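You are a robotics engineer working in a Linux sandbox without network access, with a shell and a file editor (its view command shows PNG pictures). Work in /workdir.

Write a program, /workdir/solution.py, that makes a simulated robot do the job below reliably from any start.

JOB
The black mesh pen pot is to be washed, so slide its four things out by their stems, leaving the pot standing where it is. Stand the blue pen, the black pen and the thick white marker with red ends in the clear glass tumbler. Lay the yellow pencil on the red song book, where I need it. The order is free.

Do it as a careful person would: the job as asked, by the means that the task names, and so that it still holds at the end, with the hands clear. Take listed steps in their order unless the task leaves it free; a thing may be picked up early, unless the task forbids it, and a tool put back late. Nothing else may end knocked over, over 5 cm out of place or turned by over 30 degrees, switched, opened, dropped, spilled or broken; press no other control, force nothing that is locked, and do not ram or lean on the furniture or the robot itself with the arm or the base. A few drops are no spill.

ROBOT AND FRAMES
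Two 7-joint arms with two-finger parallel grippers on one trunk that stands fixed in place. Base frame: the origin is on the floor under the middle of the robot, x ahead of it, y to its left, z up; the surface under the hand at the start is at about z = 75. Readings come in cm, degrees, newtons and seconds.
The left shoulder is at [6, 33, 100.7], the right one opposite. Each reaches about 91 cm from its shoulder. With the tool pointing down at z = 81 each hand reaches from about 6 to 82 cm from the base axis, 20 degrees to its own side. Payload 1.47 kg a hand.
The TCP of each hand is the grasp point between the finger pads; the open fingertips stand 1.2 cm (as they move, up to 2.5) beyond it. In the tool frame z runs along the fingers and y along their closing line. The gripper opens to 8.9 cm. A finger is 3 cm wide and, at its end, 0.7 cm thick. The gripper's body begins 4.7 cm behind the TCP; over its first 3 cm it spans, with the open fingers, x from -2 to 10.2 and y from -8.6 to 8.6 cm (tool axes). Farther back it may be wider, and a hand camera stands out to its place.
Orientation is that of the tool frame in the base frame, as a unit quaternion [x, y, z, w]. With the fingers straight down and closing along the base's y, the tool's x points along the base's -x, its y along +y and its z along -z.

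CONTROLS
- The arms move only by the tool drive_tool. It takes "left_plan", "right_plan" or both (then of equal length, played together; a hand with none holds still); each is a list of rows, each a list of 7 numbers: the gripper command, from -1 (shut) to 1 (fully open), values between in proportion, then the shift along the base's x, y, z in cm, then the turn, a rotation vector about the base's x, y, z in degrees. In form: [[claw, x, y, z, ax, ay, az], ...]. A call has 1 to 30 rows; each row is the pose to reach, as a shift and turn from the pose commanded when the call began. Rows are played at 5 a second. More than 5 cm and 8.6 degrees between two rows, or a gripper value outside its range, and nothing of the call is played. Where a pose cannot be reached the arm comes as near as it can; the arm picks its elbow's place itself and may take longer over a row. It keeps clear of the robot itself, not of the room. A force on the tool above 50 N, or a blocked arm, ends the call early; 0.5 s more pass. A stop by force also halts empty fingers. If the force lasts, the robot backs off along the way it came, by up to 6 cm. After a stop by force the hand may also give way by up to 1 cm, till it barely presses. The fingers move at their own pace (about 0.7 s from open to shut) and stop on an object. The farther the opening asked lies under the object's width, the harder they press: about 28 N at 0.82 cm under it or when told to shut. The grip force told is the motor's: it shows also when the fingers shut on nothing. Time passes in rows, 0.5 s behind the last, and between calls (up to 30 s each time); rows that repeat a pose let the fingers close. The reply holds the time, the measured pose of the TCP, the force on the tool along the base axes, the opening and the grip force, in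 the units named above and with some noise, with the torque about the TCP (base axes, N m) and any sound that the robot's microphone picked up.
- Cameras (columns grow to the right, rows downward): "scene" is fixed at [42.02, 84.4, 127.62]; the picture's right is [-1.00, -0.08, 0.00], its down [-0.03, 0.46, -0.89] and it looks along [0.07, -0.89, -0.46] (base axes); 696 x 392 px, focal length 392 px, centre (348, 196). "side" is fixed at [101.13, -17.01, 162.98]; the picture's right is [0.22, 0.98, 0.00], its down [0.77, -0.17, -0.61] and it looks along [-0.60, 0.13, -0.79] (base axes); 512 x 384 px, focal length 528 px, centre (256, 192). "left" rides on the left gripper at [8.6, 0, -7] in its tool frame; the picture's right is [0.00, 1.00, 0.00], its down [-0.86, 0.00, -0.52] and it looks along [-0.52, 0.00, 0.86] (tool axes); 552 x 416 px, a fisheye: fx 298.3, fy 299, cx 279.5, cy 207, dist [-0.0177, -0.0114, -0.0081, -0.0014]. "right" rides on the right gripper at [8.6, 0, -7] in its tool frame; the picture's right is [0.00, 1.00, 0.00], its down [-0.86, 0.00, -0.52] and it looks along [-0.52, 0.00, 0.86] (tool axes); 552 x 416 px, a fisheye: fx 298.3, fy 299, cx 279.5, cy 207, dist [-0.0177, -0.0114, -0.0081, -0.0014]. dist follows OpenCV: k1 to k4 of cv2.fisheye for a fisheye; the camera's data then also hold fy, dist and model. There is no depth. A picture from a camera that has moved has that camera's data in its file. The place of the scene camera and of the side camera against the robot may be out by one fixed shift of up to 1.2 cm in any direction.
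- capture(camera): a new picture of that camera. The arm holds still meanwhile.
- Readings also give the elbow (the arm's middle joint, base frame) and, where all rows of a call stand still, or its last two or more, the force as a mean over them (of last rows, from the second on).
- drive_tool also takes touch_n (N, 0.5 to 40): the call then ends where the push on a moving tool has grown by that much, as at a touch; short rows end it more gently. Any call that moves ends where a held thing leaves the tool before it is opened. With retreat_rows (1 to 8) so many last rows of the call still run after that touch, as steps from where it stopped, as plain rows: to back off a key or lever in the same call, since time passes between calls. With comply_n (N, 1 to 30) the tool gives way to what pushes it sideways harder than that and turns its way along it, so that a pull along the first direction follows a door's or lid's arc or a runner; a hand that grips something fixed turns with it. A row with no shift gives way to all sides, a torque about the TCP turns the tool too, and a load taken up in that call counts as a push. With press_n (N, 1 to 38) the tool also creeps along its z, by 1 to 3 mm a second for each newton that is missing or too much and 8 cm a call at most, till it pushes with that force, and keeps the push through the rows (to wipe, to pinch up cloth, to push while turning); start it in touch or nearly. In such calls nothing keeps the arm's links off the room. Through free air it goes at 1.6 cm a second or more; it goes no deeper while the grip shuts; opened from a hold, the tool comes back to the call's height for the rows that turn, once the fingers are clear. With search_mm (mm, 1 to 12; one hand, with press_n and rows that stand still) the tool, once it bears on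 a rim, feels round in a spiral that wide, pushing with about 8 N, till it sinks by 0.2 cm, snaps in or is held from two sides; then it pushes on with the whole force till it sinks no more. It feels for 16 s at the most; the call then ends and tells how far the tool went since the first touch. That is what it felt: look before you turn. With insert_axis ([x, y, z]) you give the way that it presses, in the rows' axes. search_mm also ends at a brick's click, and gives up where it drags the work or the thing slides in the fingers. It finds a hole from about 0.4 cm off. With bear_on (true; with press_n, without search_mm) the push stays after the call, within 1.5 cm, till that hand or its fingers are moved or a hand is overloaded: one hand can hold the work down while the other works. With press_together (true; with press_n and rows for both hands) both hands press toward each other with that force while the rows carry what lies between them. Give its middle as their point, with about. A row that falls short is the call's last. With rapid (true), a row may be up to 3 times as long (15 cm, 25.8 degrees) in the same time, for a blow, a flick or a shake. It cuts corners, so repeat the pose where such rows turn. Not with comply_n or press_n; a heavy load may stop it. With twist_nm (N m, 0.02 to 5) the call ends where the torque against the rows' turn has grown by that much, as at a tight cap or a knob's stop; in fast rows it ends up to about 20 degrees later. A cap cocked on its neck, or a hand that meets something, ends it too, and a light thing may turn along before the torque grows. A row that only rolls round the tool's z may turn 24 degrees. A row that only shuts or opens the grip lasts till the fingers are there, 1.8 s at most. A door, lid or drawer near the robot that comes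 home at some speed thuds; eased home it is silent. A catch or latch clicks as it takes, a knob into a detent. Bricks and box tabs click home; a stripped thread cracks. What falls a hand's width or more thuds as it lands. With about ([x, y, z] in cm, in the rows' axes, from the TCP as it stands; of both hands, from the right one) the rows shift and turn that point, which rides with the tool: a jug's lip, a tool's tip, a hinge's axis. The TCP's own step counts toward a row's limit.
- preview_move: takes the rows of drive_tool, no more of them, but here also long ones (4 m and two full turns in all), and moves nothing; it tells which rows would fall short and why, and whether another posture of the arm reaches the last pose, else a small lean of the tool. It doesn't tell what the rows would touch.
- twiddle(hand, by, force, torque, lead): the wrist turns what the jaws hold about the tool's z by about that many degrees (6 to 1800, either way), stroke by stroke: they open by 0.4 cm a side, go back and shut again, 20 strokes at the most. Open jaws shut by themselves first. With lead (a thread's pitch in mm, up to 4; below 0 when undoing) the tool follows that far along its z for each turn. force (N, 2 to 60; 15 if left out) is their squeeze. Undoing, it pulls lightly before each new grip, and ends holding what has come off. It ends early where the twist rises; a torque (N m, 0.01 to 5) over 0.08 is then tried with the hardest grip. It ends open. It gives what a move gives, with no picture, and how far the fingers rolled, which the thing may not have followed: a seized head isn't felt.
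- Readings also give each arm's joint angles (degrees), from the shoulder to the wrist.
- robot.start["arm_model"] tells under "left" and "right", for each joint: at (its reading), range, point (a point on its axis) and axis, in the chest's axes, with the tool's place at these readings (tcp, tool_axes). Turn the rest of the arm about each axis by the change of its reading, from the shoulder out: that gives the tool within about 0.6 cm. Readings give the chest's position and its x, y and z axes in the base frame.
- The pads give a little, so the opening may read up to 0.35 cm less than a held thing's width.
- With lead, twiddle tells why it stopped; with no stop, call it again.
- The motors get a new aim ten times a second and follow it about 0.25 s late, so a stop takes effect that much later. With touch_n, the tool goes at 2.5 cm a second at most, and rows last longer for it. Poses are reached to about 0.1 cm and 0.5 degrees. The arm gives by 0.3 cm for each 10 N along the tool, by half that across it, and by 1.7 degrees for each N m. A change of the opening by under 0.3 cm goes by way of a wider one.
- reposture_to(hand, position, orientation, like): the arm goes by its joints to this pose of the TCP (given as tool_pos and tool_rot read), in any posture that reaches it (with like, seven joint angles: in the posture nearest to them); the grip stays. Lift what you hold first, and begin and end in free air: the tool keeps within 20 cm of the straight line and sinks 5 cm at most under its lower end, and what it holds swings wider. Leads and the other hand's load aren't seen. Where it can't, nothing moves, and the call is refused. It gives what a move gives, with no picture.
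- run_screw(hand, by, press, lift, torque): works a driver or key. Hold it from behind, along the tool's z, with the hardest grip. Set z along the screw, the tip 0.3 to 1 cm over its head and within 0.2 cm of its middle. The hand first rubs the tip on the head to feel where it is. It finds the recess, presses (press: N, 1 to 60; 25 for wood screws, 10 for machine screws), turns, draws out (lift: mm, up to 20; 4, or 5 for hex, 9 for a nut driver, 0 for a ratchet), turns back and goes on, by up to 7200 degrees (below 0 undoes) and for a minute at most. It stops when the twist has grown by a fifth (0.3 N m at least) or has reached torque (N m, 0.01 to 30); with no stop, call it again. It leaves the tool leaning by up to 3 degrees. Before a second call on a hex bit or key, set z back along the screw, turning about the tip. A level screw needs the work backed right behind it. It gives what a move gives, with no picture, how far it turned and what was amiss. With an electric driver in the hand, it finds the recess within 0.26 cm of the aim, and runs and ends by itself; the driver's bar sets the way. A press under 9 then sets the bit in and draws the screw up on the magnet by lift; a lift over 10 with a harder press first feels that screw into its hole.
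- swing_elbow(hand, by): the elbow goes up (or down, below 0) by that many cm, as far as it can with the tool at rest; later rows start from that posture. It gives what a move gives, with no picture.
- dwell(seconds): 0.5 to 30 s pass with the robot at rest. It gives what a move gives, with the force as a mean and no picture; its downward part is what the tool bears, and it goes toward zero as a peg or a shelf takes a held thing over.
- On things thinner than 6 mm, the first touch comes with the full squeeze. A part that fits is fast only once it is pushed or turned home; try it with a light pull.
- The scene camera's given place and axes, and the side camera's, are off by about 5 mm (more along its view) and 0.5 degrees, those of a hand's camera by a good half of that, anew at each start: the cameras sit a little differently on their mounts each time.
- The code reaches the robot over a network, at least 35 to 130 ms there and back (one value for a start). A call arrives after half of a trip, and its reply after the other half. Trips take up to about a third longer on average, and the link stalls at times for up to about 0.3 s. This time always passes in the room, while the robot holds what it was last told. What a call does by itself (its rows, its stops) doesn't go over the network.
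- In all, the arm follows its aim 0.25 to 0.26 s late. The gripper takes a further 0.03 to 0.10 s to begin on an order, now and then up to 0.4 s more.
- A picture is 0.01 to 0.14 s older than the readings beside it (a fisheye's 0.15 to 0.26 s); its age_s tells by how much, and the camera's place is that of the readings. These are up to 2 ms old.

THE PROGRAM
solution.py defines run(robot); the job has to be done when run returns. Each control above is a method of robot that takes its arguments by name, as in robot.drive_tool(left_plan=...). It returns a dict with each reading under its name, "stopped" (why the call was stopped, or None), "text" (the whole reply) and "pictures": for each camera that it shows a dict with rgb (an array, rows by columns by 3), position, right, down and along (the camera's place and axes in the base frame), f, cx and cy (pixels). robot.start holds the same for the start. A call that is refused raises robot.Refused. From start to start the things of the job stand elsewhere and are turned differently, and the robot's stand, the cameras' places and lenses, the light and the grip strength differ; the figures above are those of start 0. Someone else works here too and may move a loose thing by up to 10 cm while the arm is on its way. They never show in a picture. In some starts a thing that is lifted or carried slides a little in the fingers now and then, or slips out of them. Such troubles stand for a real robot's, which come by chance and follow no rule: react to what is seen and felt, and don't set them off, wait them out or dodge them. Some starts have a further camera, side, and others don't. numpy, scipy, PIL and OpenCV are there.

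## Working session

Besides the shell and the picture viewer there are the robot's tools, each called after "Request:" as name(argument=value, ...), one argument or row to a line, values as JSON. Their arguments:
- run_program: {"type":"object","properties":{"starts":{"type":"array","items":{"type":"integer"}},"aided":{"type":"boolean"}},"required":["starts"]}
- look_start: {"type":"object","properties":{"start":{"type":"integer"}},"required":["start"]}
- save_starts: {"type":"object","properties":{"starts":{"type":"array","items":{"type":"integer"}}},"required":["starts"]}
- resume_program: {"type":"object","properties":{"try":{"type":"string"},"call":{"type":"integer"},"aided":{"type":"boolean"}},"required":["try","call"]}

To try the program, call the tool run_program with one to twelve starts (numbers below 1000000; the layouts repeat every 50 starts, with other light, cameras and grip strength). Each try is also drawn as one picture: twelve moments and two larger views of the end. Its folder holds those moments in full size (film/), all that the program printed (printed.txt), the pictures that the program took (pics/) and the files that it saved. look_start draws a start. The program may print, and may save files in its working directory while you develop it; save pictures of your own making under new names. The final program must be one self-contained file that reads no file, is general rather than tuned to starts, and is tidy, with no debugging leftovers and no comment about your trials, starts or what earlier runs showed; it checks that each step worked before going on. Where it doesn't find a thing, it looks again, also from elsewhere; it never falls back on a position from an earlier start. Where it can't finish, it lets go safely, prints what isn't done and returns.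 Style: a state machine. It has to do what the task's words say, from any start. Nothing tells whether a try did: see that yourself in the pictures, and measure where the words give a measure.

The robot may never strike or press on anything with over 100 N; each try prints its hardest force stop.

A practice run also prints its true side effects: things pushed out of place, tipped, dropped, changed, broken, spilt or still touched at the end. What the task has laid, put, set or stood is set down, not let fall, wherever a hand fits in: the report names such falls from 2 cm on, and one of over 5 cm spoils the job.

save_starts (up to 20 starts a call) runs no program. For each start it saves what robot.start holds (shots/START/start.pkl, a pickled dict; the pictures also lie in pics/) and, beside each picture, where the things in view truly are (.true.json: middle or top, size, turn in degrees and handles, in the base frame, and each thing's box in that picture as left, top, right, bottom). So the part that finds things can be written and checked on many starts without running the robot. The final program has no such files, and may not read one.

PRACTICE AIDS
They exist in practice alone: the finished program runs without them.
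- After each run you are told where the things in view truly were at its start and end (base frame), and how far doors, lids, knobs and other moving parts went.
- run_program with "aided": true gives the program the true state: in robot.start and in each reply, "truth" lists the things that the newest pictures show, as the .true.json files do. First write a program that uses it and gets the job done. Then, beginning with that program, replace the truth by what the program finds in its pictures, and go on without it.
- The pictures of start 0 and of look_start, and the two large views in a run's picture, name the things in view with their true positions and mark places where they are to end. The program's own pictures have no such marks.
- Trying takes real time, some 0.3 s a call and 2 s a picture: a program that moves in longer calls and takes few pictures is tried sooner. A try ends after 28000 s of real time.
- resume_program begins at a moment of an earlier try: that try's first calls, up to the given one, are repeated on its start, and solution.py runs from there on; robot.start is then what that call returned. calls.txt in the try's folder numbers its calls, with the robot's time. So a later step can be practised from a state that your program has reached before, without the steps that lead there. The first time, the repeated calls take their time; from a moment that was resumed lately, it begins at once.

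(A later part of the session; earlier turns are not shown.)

```bash
cd /workdir && cat src/d_job.py; cat src/z_dev.py; cat build.py; cat lib2.py; cat tr.sh
```

```text
# ---------------------------------------------------------------- the job

class State(Enum):
    SURVEY = auto()
    CHOOSE = auto()
    LOCATE = auto()
    SEARCH = auto()
    GRASP = auto()
    DRAW_OUT = auto()
    CARRY = auto()
    SET_DOWN = auto()
    RELEASE = auto()
    VERIFY = auto()
    LET_GO = auto()
    FINISH = auto()
    DONE = auto()


class Job:
    """The state machine. Each state is the method of its name and returns the next state."""

    MAX_ATTEMPTS = 6
    MAX_APPROACHES = 6
    SURE = {MARKER: 0.3, BLUE_PEN: 0.2, BLACK_PEN: 0.15, PENCIL: 0.2}

    def __init__(self, robot):
        self.robot = robot
        self.hands = [Hand(robot, "left"), Hand(robot, "right")]
        self.world = World()
        self.attempts = Counter()
        self.approaches = 0
        self.hand = self.hands[0]
        self.kind = self.goal = self.move = None

    def run(self):
        state = State.SURVEY
        while state is not State.DONE:
            trace('##', state.name, self.kind and self.kind.name)
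            state = getattr(self, state.name.lower())()

    # ---- moving and looking

    def travel(self, hand, pose, joints):
        """Take the hand through free air to a pose; true if it got there."""
        way = plan_route(hand, self.world, pose, joints)
        return way is not None and hand.drive(way, step=3.0 if hand.held is None else 2.2, settle=1)

    def park(self, hand):
        if not hand.parked:
            side = -hand.arm.mirror
            pose = np.array([36.0, 38 * side, 110.0]), tool_axes(45 * side, 0)
            hand.parked = self.travel(hand, pose, hand.arm.solve(pose[0][None], pose[1][None])[0][0])

    def use(self, hand):
        """Make this the working hand, with the other one out of its way."""
        for other in self.hands:
            if other is not hand:
                self.park(other)
        self.hand = hand

    def hand_for(self, thing):
        """The hand on the side of the pot where this thing is."""
        return self.hands[int(thing.centre[1] < self.world.pot.centre[1])]

    def look_at(self, target, swings, pitch=50, distance=25):
        """Pictures of a point from several sides, given as angles from the arm's own bearing."""
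        hand, views = self.hand, []
        if hand.held is None:
            hand.asked_opening = FULL_OPENING
            hand.raise_elbow()
        if hand.joints[6] > 0:
            swings = swings[::-1]
        for swing in swings:
            bearing = hand.arm.bearing(target) + hand.arm.mirror * swing
            planned = plan_view(hand, self.world, target, bearing, pitch, distance)
            if planned and self.travel(hand, *planned):
                views.append(hand.look())
        hand.learn_mount(views)
        return views

    def overview(self, reach=52.0, spread=(34, 10)):
        """Pictures of the whole desk from high above, by both hands."""
        views = []
        for hand in self.hands:
            self.use(hand)
            for y in spread:
                views += self.look_at(np.array([reach, -hand.arm.mirror * y, DESK]), (-30,), 72, 42)
        return views

    def sight(self, views, thing, near=None, not_at=()):
        """Find the pot, the tumbler or the book in these pictures and note where it is."""
        if not views:
            return None
        if thing.name == Book.name:
            found = find_book(views, near)
        else:
            other = self.world.tumbler if thing.name == POT.name else self.world.pot
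            found = find_cup(views, thing, near, [*not_at] + ([other.centre] if other else []))
        if found:
            before = getattr(self.world, thing.name)
            for rod in self.world.rods.values():
                if before and before.holds(rod):
                    rod.end = rod.end + [*(found.centre - before.centre), 0]
            setattr(self.world, thing.name, found)
        return found

    def inspect(self, thing, kinds):
        """Look closely at a cup or the book and note which of these kinds of rod it holds."""
        on_book = thing.name == Book.name
        for _ in range(3):
            target = thing.point(Book.top if on_book else thing.rim)
            views = self.look_at(target, (-65, -22, 25, 72), *((62, 28) if on_book else ()))
            last, found = self.sight(views[-1:], thing, target), self.sight(views, thing, target)
            if len(views) > 1 and found and np.linalg.norm(found.centre - thing.centre) < 4 and (
                    not last or np.linalg.norm(found.centre - last.centre) < 2):
                break
            hand = self.hand
            thing = last or found or self.sight(self.overview(), thing) or thing
            self.use(hand)
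        else:
            return False
        for kind in kinds:
            if on_book:
                box = found.point(DESK) - [14, 14, 0], found.point(DESK + 4) + [14, 14, 0]
                rod = find_rod(views, kind, *box, lying_about(kind))
            else:
                box = found.point(DESK) - [9, 9, 0], found.point(DESK + 19) + [9, 9, 0]
                rod = find_rod(views, kind, *box, standing_in(found, kind))
            trace_rod('rod in ' + found.name, kind, rod)
            if rod and rod.score > self.SURE[kind] and found.holds(rod):
                self.world.rods[kind] = rod
            elif kind in self.world.rods and found.holds(self.world.rods[kind]):
                del self.world.rods[kind]
        return True

    def inspect_spot(self, point):
        """Look closely for the wanted rod round a point of the desk; true if it is there."""
        point = np.array([*point[:2], DESK])
        views = self.look_at(point, (-65, -22, 25, 72), 62, 26)
        if len(views) < 2:
            return False
        rod = find_rod(views, self.kind, point - [14, 14, 0], point + [14, 14, 13], lying_about(self.kind))
        trace_rod('rod on desk', self.kind, rod)
        if rod and rod.score > self.SURE[self.kind] + 0.12:
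            self.world.rods[self.kind] = rod
            return True
        return False

    def is_placed(self, kind):
        rod, goal = self.world.rods.get(kind), getattr(self.world, kind.goal)
        return rod is not None and goal is not None and goal.holds(rod)

    def kinds_in(self, thing):
        """The wanted kind and those that are believed to be in or on this thing."""
        return [kind for kind in KINDS
                if kind is self.kind or (kind in self.world.rods and thing.holds(self.world.rods[kind]))]

    def lost(self):
        """The rod has left the fingers: rise clear of wherever it fell, and look for it."""
        print(f"The {self.kind.name} slipped out of the fingers.")
        self.hand.shift(max(0.0, DESK + 23 - self.hand.pose[0][2]) * UP)
        return State.SEARCH

    # ---- the states

    def survey(self):
        """Find the pot, the tumbler and the book, looking again from elsewhere if need be."""
        for hand in self.hands:
            self.park(hand)
        world, views = self.world, []
        for reach, spread in ((52, (34, 10)), (60, (44, 22, 0)), (44, (46, 24, 2))):
            views = self.overview(reach, spread)
            for thing in (POT, TUMBLER, Book):
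                if getattr(world, thing.name) is None:
                    self.sight(views, thing)
            if world.pot and world.tumbler and world.book:
                world.clutter = find_clutter(views, world)
                trace('clutter', len(world.clutter), world.clutter[:, :2].round()[:len(world.clutter) // 2:8].tolist())
                return State.CHOOSE
        return State.FINISH

    def choose(self):
        """Take the next rod that is not in its place, the one least often tried first."""
        left = [kind for kind in KINDS if not self.is_placed(kind) and self.attempts[kind] < self.MAX_ATTEMPTS]
        if not left:
            return State.FINISH
        self.kind = min(left, key=lambda kind: self.attempts[kind] // 2)
        self.attempts[self.kind] += 1
        self.use(self.hand_for(getattr(self.world, self.kind.goal)))
        return State.LOCATE

    def locate(self):
        """Measure the wanted rod where it was last seen, at first in the pot."""
        world = self.world
        rod = world.rods.get(self.kind)
        cup = world.pot if rod is None else world.cup_of(rod)
        if cup is None:
            del world.rods[self.kind]
            return State.GRASP if self.inspect_spot(rod.middle) else State.SEARCH
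        unplaced = [kind for kind in KINDS if kind not in world.rods or kind in self.kinds_in(cup)]
        if not self.inspect(cup, unplaced):
            return State.CHOOSE
        return State.GRASP if self.kind in world.rods else State.SEARCH

    def search(self):
        """Look for a rod that is not where it should be: on the desk, then in both cups."""
        world, kind, hand = self.world, self.kind, self.hand
        views = self.overview()
        self.use(hand)
        rod = find_rod(views, kind, np.array([*WORK_AREA[0], DESK + kind.radius]),
                       np.array([*WORK_AREA[1], Book.top + 1]), lying_about(kind))
        trace_rod('overview', kind, rod)
        if rod and rod.score > 0.08 and self.inspect_spot(rod.middle):
            return State.CHOOSE
        for cup in (world.pot, world.tumbler):
            if self.inspect(cup, self.kinds_in(cup)) and kind in world.rods:
                break
        return State.CHOOSE

    def grasp(self):
        """Come up to the stem, see that it is still there, and shut the fingers on it."""
        hand, world, kind = self.hand, self.world, self.kind
        rod = world.rods[kind]
        self.move = move = plan_grasp(hand, world, rod)
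        if move is None:
            return State.CHOOSE
        hand.raise_elbow()
        hand.asked_opening = move.opening
        if not self.travel(hand, move.ready, move.joints):
            return State.CHOOSE
        view, cup = hand.look(), world.cup_of(rod)
        trace('   ready score %.2f' % rod_scores([view], kind, rod.end[None], rod.axis[None])[0])
        if cup:
            seen = find_cup([view], cup, cup.centre)
            if seen and np.linalg.norm(seen.centre - cup.centre) > 1.2:
                self.sight([view], cup, cup.centre)
                return State.CHOOSE
        arrived = hand.drive([move.pose], step=0.4, touch_n=4)
        if arrived or np.linalg.norm(hand.pose[0] - move.pose[0]) < 0.5:
            hand.grip(0.0)
            trace('   shut', hand.opening, hand.pose[0] - move.pose[0])
            if -0.5 < hand.opening - 2 * kind.radius < 0.45:
                hand.held = world.rods.pop(kind).in_tool(hand.pose)
                hand.held.end[1] = hand.held.axis[1] = 0
                return State.DRAW_OUT
            hand.grip(move.opening)
        hand.drive([move.ready], step=1.0)
        return State.CHOOSE

    def draw_out(self):
        """Slide the rod out along its own line until its foot is over the rim."""
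        self.hand.shift(self.move.lift, step=1.2, settle=1)
        if not self.hand.still_holds():
            return self.lost()
        self.goal, self.approaches = self.kind.goal, 0
        self.measure_held(self.hand.look())
        return State.CARRY

    def measure_held(self, view):
        """See whether the rod has slid along its length in the fingers."""
        hand = self.hand
        guess = hand.held.in_base(hand.pose)
        slides = np.arange(-2, 5, 0.1)
        scores = rod_scores([view], self.kind, guess.at(slides), np.tile(guess.axis, (len(slides), 1)))
        trace('   held slide %.1f score %.2f at0 %.2f' % (slides[scores.argmax()], scores.max(), scores[20]), 'w', hand.opening)
        trace_rod('   held', self.kind, guess)

    def carry(self):
        """Bring the rod over its goal, and aim anew until the goal is seen where it was aimed."""
        hand = self.hand
        goal = getattr(self.world, self.goal)
        self.approaches += 1
        self.move = move = plan_set_down(hand, self.world, hand.held, goal)
        if move is None or self.approaches > self.MAX_APPROACHES:
            return State.LET_GO
        arrived = self.travel(hand, move.ready, move.joints)
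        if not hand.still_holds():
            return self.lost()
        view = hand.look()
        self.measure_held(view)
        seen = self.sight([view], goal, goal.centre)
        if not arrived or not seen or np.linalg.norm(seen.centre - goal.centre) > 1.5:
            return State.CARRY
        self.move = replace(move, pose=(move.pose[0] + [*(seen.centre - goal.centre), 0], move.pose[1]))
        return State.SET_DOWN

    def set_down(self):
        """Lower the rod until it is felt to bear, at about the height where it should."""
        hand, (p, R) = self.hand, self.move.pose
        over = p + (self.move.ready[0][2] - p[2]) * UP
        if hand.drive([(over, R), (p + 2 * UP, R)], step=0.5, touch_n=4):
            hand.drive([(p - 1.5 * UP, R)], step=0.2, touch_n=2.5)
        trace('   set', hand.stopped, hand.pose[0] - p, 'w', hand.opening)
        if not hand.still_holds():
            return self.lost()
        if hand.stopped and hand.pose[0][2] - p[2] < 2.5:
            return State.RELEASE
        hand.drive([(over, R)], step=1.2)
        return State.CARRY if hand.still_holds() else self.lost()

    def release(self):
        hand = self.hand
        self.world.rods[self.kind] = hand.held.in_base(hand.pose)
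        hand.held = None
        hand.grip(self.move.opening)
        hand.shift(-4.5 * hand.pose[1][:, 2], step=1.0)
        hand.shift(4 * UP, step=2.0)
        return State.VERIFY

    def verify(self):
        goal = getattr(self.world, self.goal)
        self.inspect(goal, self.kinds_in(goal))
        return State.CHOOSE if self.kind in self.world.rods else State.SEARCH

    def let_go(self):
        """The goal cannot be served: stand the rod back in the pot, or set it down where it is."""
        hand = self.hand
        if self.goal != POT.name:
            self.goal, self.approaches = POT.name, 0
            return State.CARRY
        hand.shift((DESK - hand.pose[0][2]) * UP, step=0.5, touch_n=3)
        hand.held = None
        hand.grip(4.0)
        hand.shift(15 * UP)
        return State.CHOOSE

    def finish(self):
        for hand in self.hands:
            self.park(hand)
        undone = [kind for kind in KINDS if not self.is_placed(kind)]
        for kind in undone:
            print(f"Not done: the {kind.name} was not brought to the {kind.goal}.")
        if not undone:
            print("Done: the three pens stand in the tumbler and the pencil lies on the book.")
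        return State.DONE


def run(robot):
    Job(robot).run()


# ================================================================ development harness
import pickle as _pickle, time as _time
np.set_printoptions(precision=2, suppress=True, linewidth=250)
_F = open('trace.txt', 'w'); _TRUTH = {}; _LOG = []; _NOW = [0.0, 0]
def trace(*a): print('[%5.1f %3d]' % tuple(_NOW), *a, file=_F, flush=True)
def trace_rod(tag, kind, rod):
    if rod is None: return trace(tag, kind.name, None)
    name = {'marker': 'marker pen', 'pencil': 'pencil'}.get(kind.name, 'pen')
    c = [t for t in _TRUTH.get('now', []) if t['name'] == name]
    e = ''
    if c:
        t = min(c, key=lambda t: np.linalg.norm(t['centre'] - rod.middle))
        e = 'ERR %s true z %s yaw %s tilt %s' % (rod.middle - t['centre'], t['foot_top_z'], t['yaw'], t['tilt'])
    trace(tag, kind.name, 'score %.2f' % rod.score, 'mid', rod.middle, 'axis', rod.axis, e)
class _Spy:
    def __init__(self, robot): self._r = robot; self.start = robot.start; self.Refused = robot.Refused; self._seen = {}
    def __getattr__(self, name):
        def call(**kw):
            r = getattr(self._r, name)(**kw)
            _NOW[1] += 1; _NOW[0] = r.get('time', _NOW[0])
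            if 'truth' in r and name == 'capture':
                _TRUTH['now'] = r['truth']
                for t in r['truth']:
                    if t['name'] in ('tumbler', 'song book', 'pen pot'):
                        old = self._seen.get(t['name'])
                        if old is None or np.linalg.norm(np.array(old) - t['centre']) > 0.25:
                            trace('TRUE', t['name'], old, '->', t['centre'], t['yaw']); self._seen[t['name']] = t['centre']
            if name == 'capture':
                _LOG.append((_NOW[1], kw['camera'], dict(r['pictures'][kw['camera']], rgb=cv2.imencode('.png', r['pictures'][kw['camera']]['rgb'])[1]), r.get('truth'), self._last))
            else:
                self._last = {k: v for k, v in r.items() if k not in ('pictures', 'truth', 'text')}
                extra = [l for l in r['text'].split('\n') if not l.startswith(('left', 'right', 'chest', 'time'))]
                if extra: trace('   says', extra)
            return r
        return call
_run = run
def run(robot):
    t = _time.process_time()
    try: _run(_Spy(robot))
    finally:
        trace('cpu', _time.process_time() - t); _pickle.dump(_LOG, open('log.pkl', 'wb'))
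import sys,re
src=''.join(open(f'src/{n}.py').read() for n in ('a_base','b_see','c_move','d_job'))
if sys.argv[1]=='dev': src+=open('src/z_dev.py').read()
else: src=''.join(l for l in src.splitlines(True) if not re.match(r'\s*trace(_rod)?\(',l) and not l.rstrip().endswith('#dev'))
compile(src,'solution.py','exec')
open(sys.argv[2] if len(sys.argv)>2 else 'solution.py','w').write(src)
import pickle, cv2, numpy as np, sys
np.set_printoptions(precision=2, suppress=True, linewidth=250)
def load_src(names=('a_base','b_see','c_move','d_job')):
    g={'trace':lambda *a:None,'trace_rod':lambda *a:None,'__name__':'sol'}
    import types
    m=types.ModuleType('sol'); m.__dict__.update(g); sys.modules['sol']=m
    exec(compile(''.join(open(f'/workdir/src/{n}.py').read() for n in names),'sol','exec'),m.__dict__)
    return m
def load(run):
    L=pickle.load(open(f'/workdir/runs/{run}/log.pkl','rb'))
    return [dict(call=c,cam=cam,pic=p,truth=t,last=l) for c,cam,p,t,l in L]
def pic(e):
    return dict(e['pic'],rgb=cv2.imdecode(e['pic']['rgb'],1))
def sheet(run,calls,out,ncol=4,crop=None,scale=1.0,gain=1.0):
    L={e['call']:e for e in load(run)}
    ims=[]
    for c in calls:
        c=min(L,key=lambda k:abs(k-c))
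        im=pic(L[c])['rgb'][...,::-1].copy()
        if crop: im=im[crop[1]:crop[3],crop[0]:crop[2]]
        im=cv2.resize(im,None,fx=scale,fy=scale,interpolation=cv2.INTER_CUBIC if scale>1 else cv2.INTER_AREA)
        im=np.clip(im.astype(float)*gain,0,255).astype(np.uint8)
        cv2.putText(im,str(c),(4,16),0,0.5,(0,255,255),1)
        ims.append(im)
    while len(ims)%ncol: ims.append(np.zeros_like(ims[0]))
    cv2.imwrite(out,np.vstack([np.hstack(ims[i:i+ncol]) for i in range(0,len(ims),ncol)]))
#!/bin/bash
# usage: tr.sh rundir [from] [to]
grep -v -E "route|says|mount|elbow|drive ended stopped in row.*changed by" runs/$1/trace.txt | sed -e 's/stopped in row [0-9]* ([a-z]* hand): the force on the tool changed by as much as was asked; the commanded pose now lies on the row.s line, as far along as the tool got/TOUCH/' | sed -n "${2:-1},${3:-400}p" | cut -c1-200
```

View /workdir/start0/pics/000_scene.png

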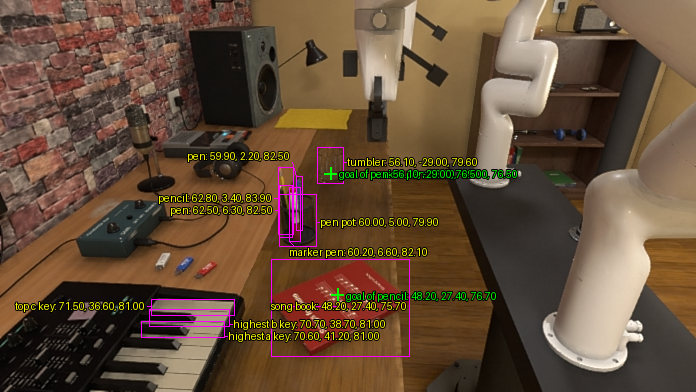

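```bash
cd /workdir && ls runs shots && ls runs/007_start2 && cat t_insp.py && ./tr.sh 007_start1 1 60
```

```text
runs:
002_start0
003_start0
004_start0
005_start13
005_start14
005_start19
005_start5
006_start0
007_start1
007_start2
007_start3
007_start4
007_start5
007_start6

shots:
0
1
10
11
12
13
14
15
16
17
18
19
2
3
4
5
6
7
8
9
calls.txt
film
film.png
log.pkl
pics
printed.txt
solution.py
trace.txt
from lib2 import *
import re
S=load_src()
from dataclasses import replace
NAME={'marker':'marker pen','pencil':'pencil','blue pen':'pen','black pen':'pen'}
def groups(run):
    """inspections: (call of last picture, cup name) from the trace"""
    out=[]
    for l in open(f'runs/{run}/trace.txt'):
        m=re.match(r'\[\s*[\d.]+\s+(\d+)\] cup (pot|tumbler) 4 ',l)
        if m: out.append((int(m[1]),m[2]))
    return out
def replay(run,quiet=False):
    L=load(run); idx={e['call']:i for i,e in enumerate(L)}
    mounts={'left':np.zeros(6),'right':np.zeros(6)}; sight={'left':[],'right':[]}
    for call,name in groups(run):
        if call not in idx: continue
        es=L[idx[call]-3:idx[call]+1]
        if len({e['cam'] for e in es})>1: continue
        cam=es[0]['cam']
        views=[S.View(pic(e),mounts[cam],e['last'][cam+'_gripper_width']) for e in es]
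        truth=es[1]['truth']
        tc=[t for t in truth if t['name']=={'pot':'pen pot'}.get(name,name)][0]['centre']
        cup=S.find_cup(views,S.POT if name=='pot' else S.TUMBLER,np.array(tc[:2])+[1.03,-0.57])
        if cup is None: print(run,call,name,'NOT FOUND'); continue
        rays=[]
        for v in views:
            c,sc,sh=S.rim_near(v,cup,1.5)
            if sc>0.3: rays.append((v,(np.array([*c,cup.rim])-v.position)@v.axes))
        sight[cam].append((cup.rim,rays)); S.calibrate(mounts[cam],sight[cam])
        cs=np.array([S.rim_near(v,cup,1.5)[0] for v in views])
        cup=replace(cup,centre=np.median(cs,0))
        if not quiet: print(run,call,cam,name,len(rays),'mount',mounts[cam],'err',cup.centre-tc[:2],'spread',cs.std(0))
        yield call,views,cup,truth,es
def err(kind,rod,truth):
    c=[t for t in truth if t['name']==NAME[kind.name]]
    if not c: return np.full(3,9.)
    return rod.middle-min(c,key=lambda t:np.linalg.norm(t['centre']-rod.middle))['centre']
if __name__=='__main__':
  for run in sys.argv[1:]:
    for call,views,cup,truth,es in replay(run):
        s=''
        for kind in S.KINDS:
            rod=S.find_rod(views,kind,cup.point(75)-[9,9,0],cup.point(94)+[9,9,0],S.standing_in(cup,kind))
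            e=err(kind,rod,truth) if rod else None
            s+=' | %s %.2f %s'%(kind.name[:3],rod.score,e if np.linalg.norm(e)<1.5 else '--') if rod else ' | none'
        print('    ',s)
[  0.0   0] ## SURVEY None
[  8.0   4] TRUE song book None -> [50.7, 31.3, 75.7] -93.0
[  8.0   4] TRUE tumbler None -> [61.6, -42.2, 79.6] -17.0
[ 12.1   7] TRUE pen pot None -> [60.0, 0.0, 79.9] -90.0
[ 23.2  13] cup pot 4 [60.12 -0.38] score 0.37 floor 0.76 around 0.21 wood 0.72 second 0.28
[ 23.2  13] cup tumbler 4 [ 62.   -42.75] score 0.48 floor 0.01 around 0.00 wood 0.94 second 0.13
[ 23.2  13] book 4 Book(centre=array([50.5, 31. ]), yaw=176) score 0.84
[ 23.2  13] clutter 290 [[28.0, -24.0], [68.0, 48.0], [68.0, 64.0], [70.0, 46.0], [70.0, 62.0], [72.0, 44.0], [72.0, 60.0], [74.0, 42.0], [74.0, 58.0], [76.0, 40.0], [76.0, 64.0], [78.0, 46.0], [80.0,
[ 23.2  13] ## CHOOSE None
[ 23.2  13] ## LOCATE marker
[ 44.1  22] cup pot 1 [60.25 -0.12] score 0.40 floor 0.77 around 0.28 wood 0.70 second 0.20
[ 44.1  22] cup pot 4 [60.25 -0.12] score 0.42 floor 0.82 around 0.26 wood 0.73 second 0.09
[ 44.1  22] rod in pot marker score 0.78 mid [60.38  1.34 82.6 ] axis [-0.   -0.01 -1.  ] ERR [ 0.18 -0.36  0.5 ] true z [75.4, 88.9] yaw 17.0 tilt 90
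[ 44.1  22] rod in pot blue pen score 0.56 mid [60.1  -2.97 83.06] axis [ 0.    0.11 -0.99] ERR [ 0.2  -0.17  0.56] true z [75.3, 89.6] yaw 92.0 tilt 97
[ 44.1  22] rod in pot black pen score 0.22 mid [63.06  1.78 82.76] axis [-0.    0.06 -1.  ] ERR [0.56 0.48 0.26] true z [75.3, 89.6] yaw -154.0 tilt 91
[ 44.1  22] rod in pot pencil score 0.70 mid [62.83 -1.76 83.87] axis [ 0.11 -0.06  0.99] ERR [ 0.03 -0.16 -0.03] true z [75.3, 92.5] yaw 151.0 tilt 96
[ 44.1  22] ## GRASP marker
[ 44.1  22] set down marker tumbler fit 35.26 room 2.03 foot [ 61.17 -41.92  76.  ] [ 0.12 -0.12 -0.99] z [ 0.01 -0.29 -0.96] [ -0.  12.   0.  97. -18.  71. -53.]
[ 44.1  22] grasp marker roll 270 slant 12 dist 1.0 across -0.6 depth 1.00 room 0.85 [59.61  1.53 89.2 ] [ 0.2  -0.05 -0.98] [  37.   26.    0.   88.  -11.   59. -127.] [ 0.01  0.07 11.05]
[ 57.7  26]    ready score 0.87
[ 57.7  26] cup pot 1 [60.12 -0.25] score 0.43 floor 0.77 around 0.15 wood 0.56 second 0.21
[ 63.0  28]    shut 1.67 [ 0.08 -0.06 -0.04]
[ 63.0  28] ## DRAW_OUT marker
[ 65.8  30]    held slide 0.0 score 0.75 at0 0.75 w 1.67
[ 65.8  30]    held marker score 0.78 mid [60.52  1.34 93.61] axis [-0.   -0.01 -1.  ] ERR [ 0.22 -0.26  0.41] true z [86.4, 100.0] yaw 55.0 tilt 91
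[ 65.8  30] ## CARRY marker
[ 65.8  30] set down marker tumbler fit 35.96 room 1.99 foot [ 60.98 -42.16  76.  ] [ 0.14 -0.08 -0.99] z [ 0.04 -0.26 -0.97] [ -2.  10.   0. 101. -16.  68. -55.]
[ 72.7  32]    held slide 0.1 score 0.68 at0 0.66 w 1.67
[ 72.7  32]    held marker score 0.78 mid [ 59.7  -41.53  93.9 ] axis [ 0.14 -0.09 -0.99] ERR [-0.3  -0.13  0.4 ] true z [86.6, 100.4] yaw -32.0 tilt 96
[ 72.7  32] cup tumbler 1 [ 61.38 -42.25] score 0.43 floor 0.04 around 0.01 wood 0.87 second 0.11
[ 72.7  32] ## SET_DOWN marker
[ 79.9  34]    set TOUCH [ 0.08 -0.04  0.71] w 1.67
[ 79.9  34] ## RELEASE marker
[ 84.0  37] ## VERIFY marker
[103.6  46] cup tumbler 1 [ 61.88 -41.75] score 0.43 floor 0.01 around 0.07 wood 0.94 second 0.17
[103.6  46] cup tumbler 4 [ 62.12 -42.38] score 0.28 floor 0.08 around 0.07 wood 0.93 second 0.09
[103.6  46] rod in tumbler marker score 0.76 mid [ 59.58 -41.07  83.63] axis [ 0.18 -0.11 -0.98] ERR [-0.02 -0.17  0.63] true z [76.1, 89.9] yaw -33.0 tilt 97
[103.6  46] ## CHOOSE marker
[103.6  46] ## LOCATE blue pen
[127.3  55] cup pot 1 [60.5  -0.38] score 0.49 floor 0.96 around 0.22 wood 0.74 second 0.18
[127.3  55] cup pot 4 [60.25  0.12] score 0.44 floor 0.93 around 0.31 wood 0.76 second 0.09
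[127.3  55] rod in pot blue pen score 0.51 mid [60.12 -2.8  83.3 ] axis [ 0.    0.11 -0.99] ERR [ 0.22 -0.    0.8 ] true z [75.3, 89.6] yaw 92.0 tilt 97
[127.3  55] rod in pot black pen score 0.36 mid [62.38  1.19 83.31] axis [-0.09 -0.04 -1.  ] ERR [-0.12 -0.11  0.81] true z [75.3, 89.6] yaw -154.0 tilt 91
[127.3  55] rod in pot pencil score 0.70 mid [62.76 -1.59 83.96] axis [ 0.1  -0.07  0.99] ERR [-0.04  0.01  0.06] true z [75.3, 92.5] yaw 151.0 tilt 96
[127.3  55] ## GRASP blue pen
[127.3  55] set down blue pen tumbler fit 1.00 room 1.32 foot [ 62.9  -41.03  76.  ] [-0.08 -0.14 -0.99] z [-0.13 -0.34 -0.93] [  3.  29.   0.  74. -19.  86. -70.]
[127.3  55] grasp blue pen roll 30 slant 12 dist 2.5 across -0.6 depth 1.00 room 1.00 [59.68 -4.08 88.64] [ 0.11  0.28 -0.95] [ 24.  16.   0. 104.  17.  48. 136.] [-0.04 -1.19 10.66]
[142.2  59]    ready score 0.43
[142.2  59] cup pot 1 [60.25  0.25] score 0.52 floor 0.94 around 0.21 wood 0.64 second 0.16
[147.3  61]    shut 1.02 [0.06 0.13 0.11]
[147.3  61] ## DRAW_OUT blue pen
[149.9  63]    held slide 0.2 score 0.34 at0 0.34 w 1.02
[149.9  63]    held blue pen score 0.51 mid [59.98 -4.05 93.89] axis [ 0.    0.11 -0.99] ERR [0.18 0.05 0.89] true z [85.9, 100.2] yaw 91.0 tilt 96
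[149.9  63] ## CARRY blue pen
[149.9  63] set down blue pen tumbler fit 1.00 room 1.39 foot [ 62.9  -41.03  76.  ] [-0.08 -0.14 -0.99] z [-0.18 -0.32 -0.93] [  2.  33.   0.  67. -18.  91. -57.]
[158.3  66]    held slide 0.0 score 0.49 at0 0.49 w 1.02
[158.3  66]    held blue pen score 0.51 mid [ 63.46 -40.07  94.05] axis [-0.09 -0.14 -0.99] ERR [-0.14  0.03  0.85] true z [86.1, 100.3] yaw -121.0 tilt 98
[158.3  66] cup tumbler 1 [ 61.38 -42.75] score 0.35 floor 0.09 around 0.06 wood 0.92 second 0.14
[158.3  66] ## SET_DOWN blue pen
[165.3  68]    set TOUCH [ 0.1  -0.08  1.06] w 1.02
```

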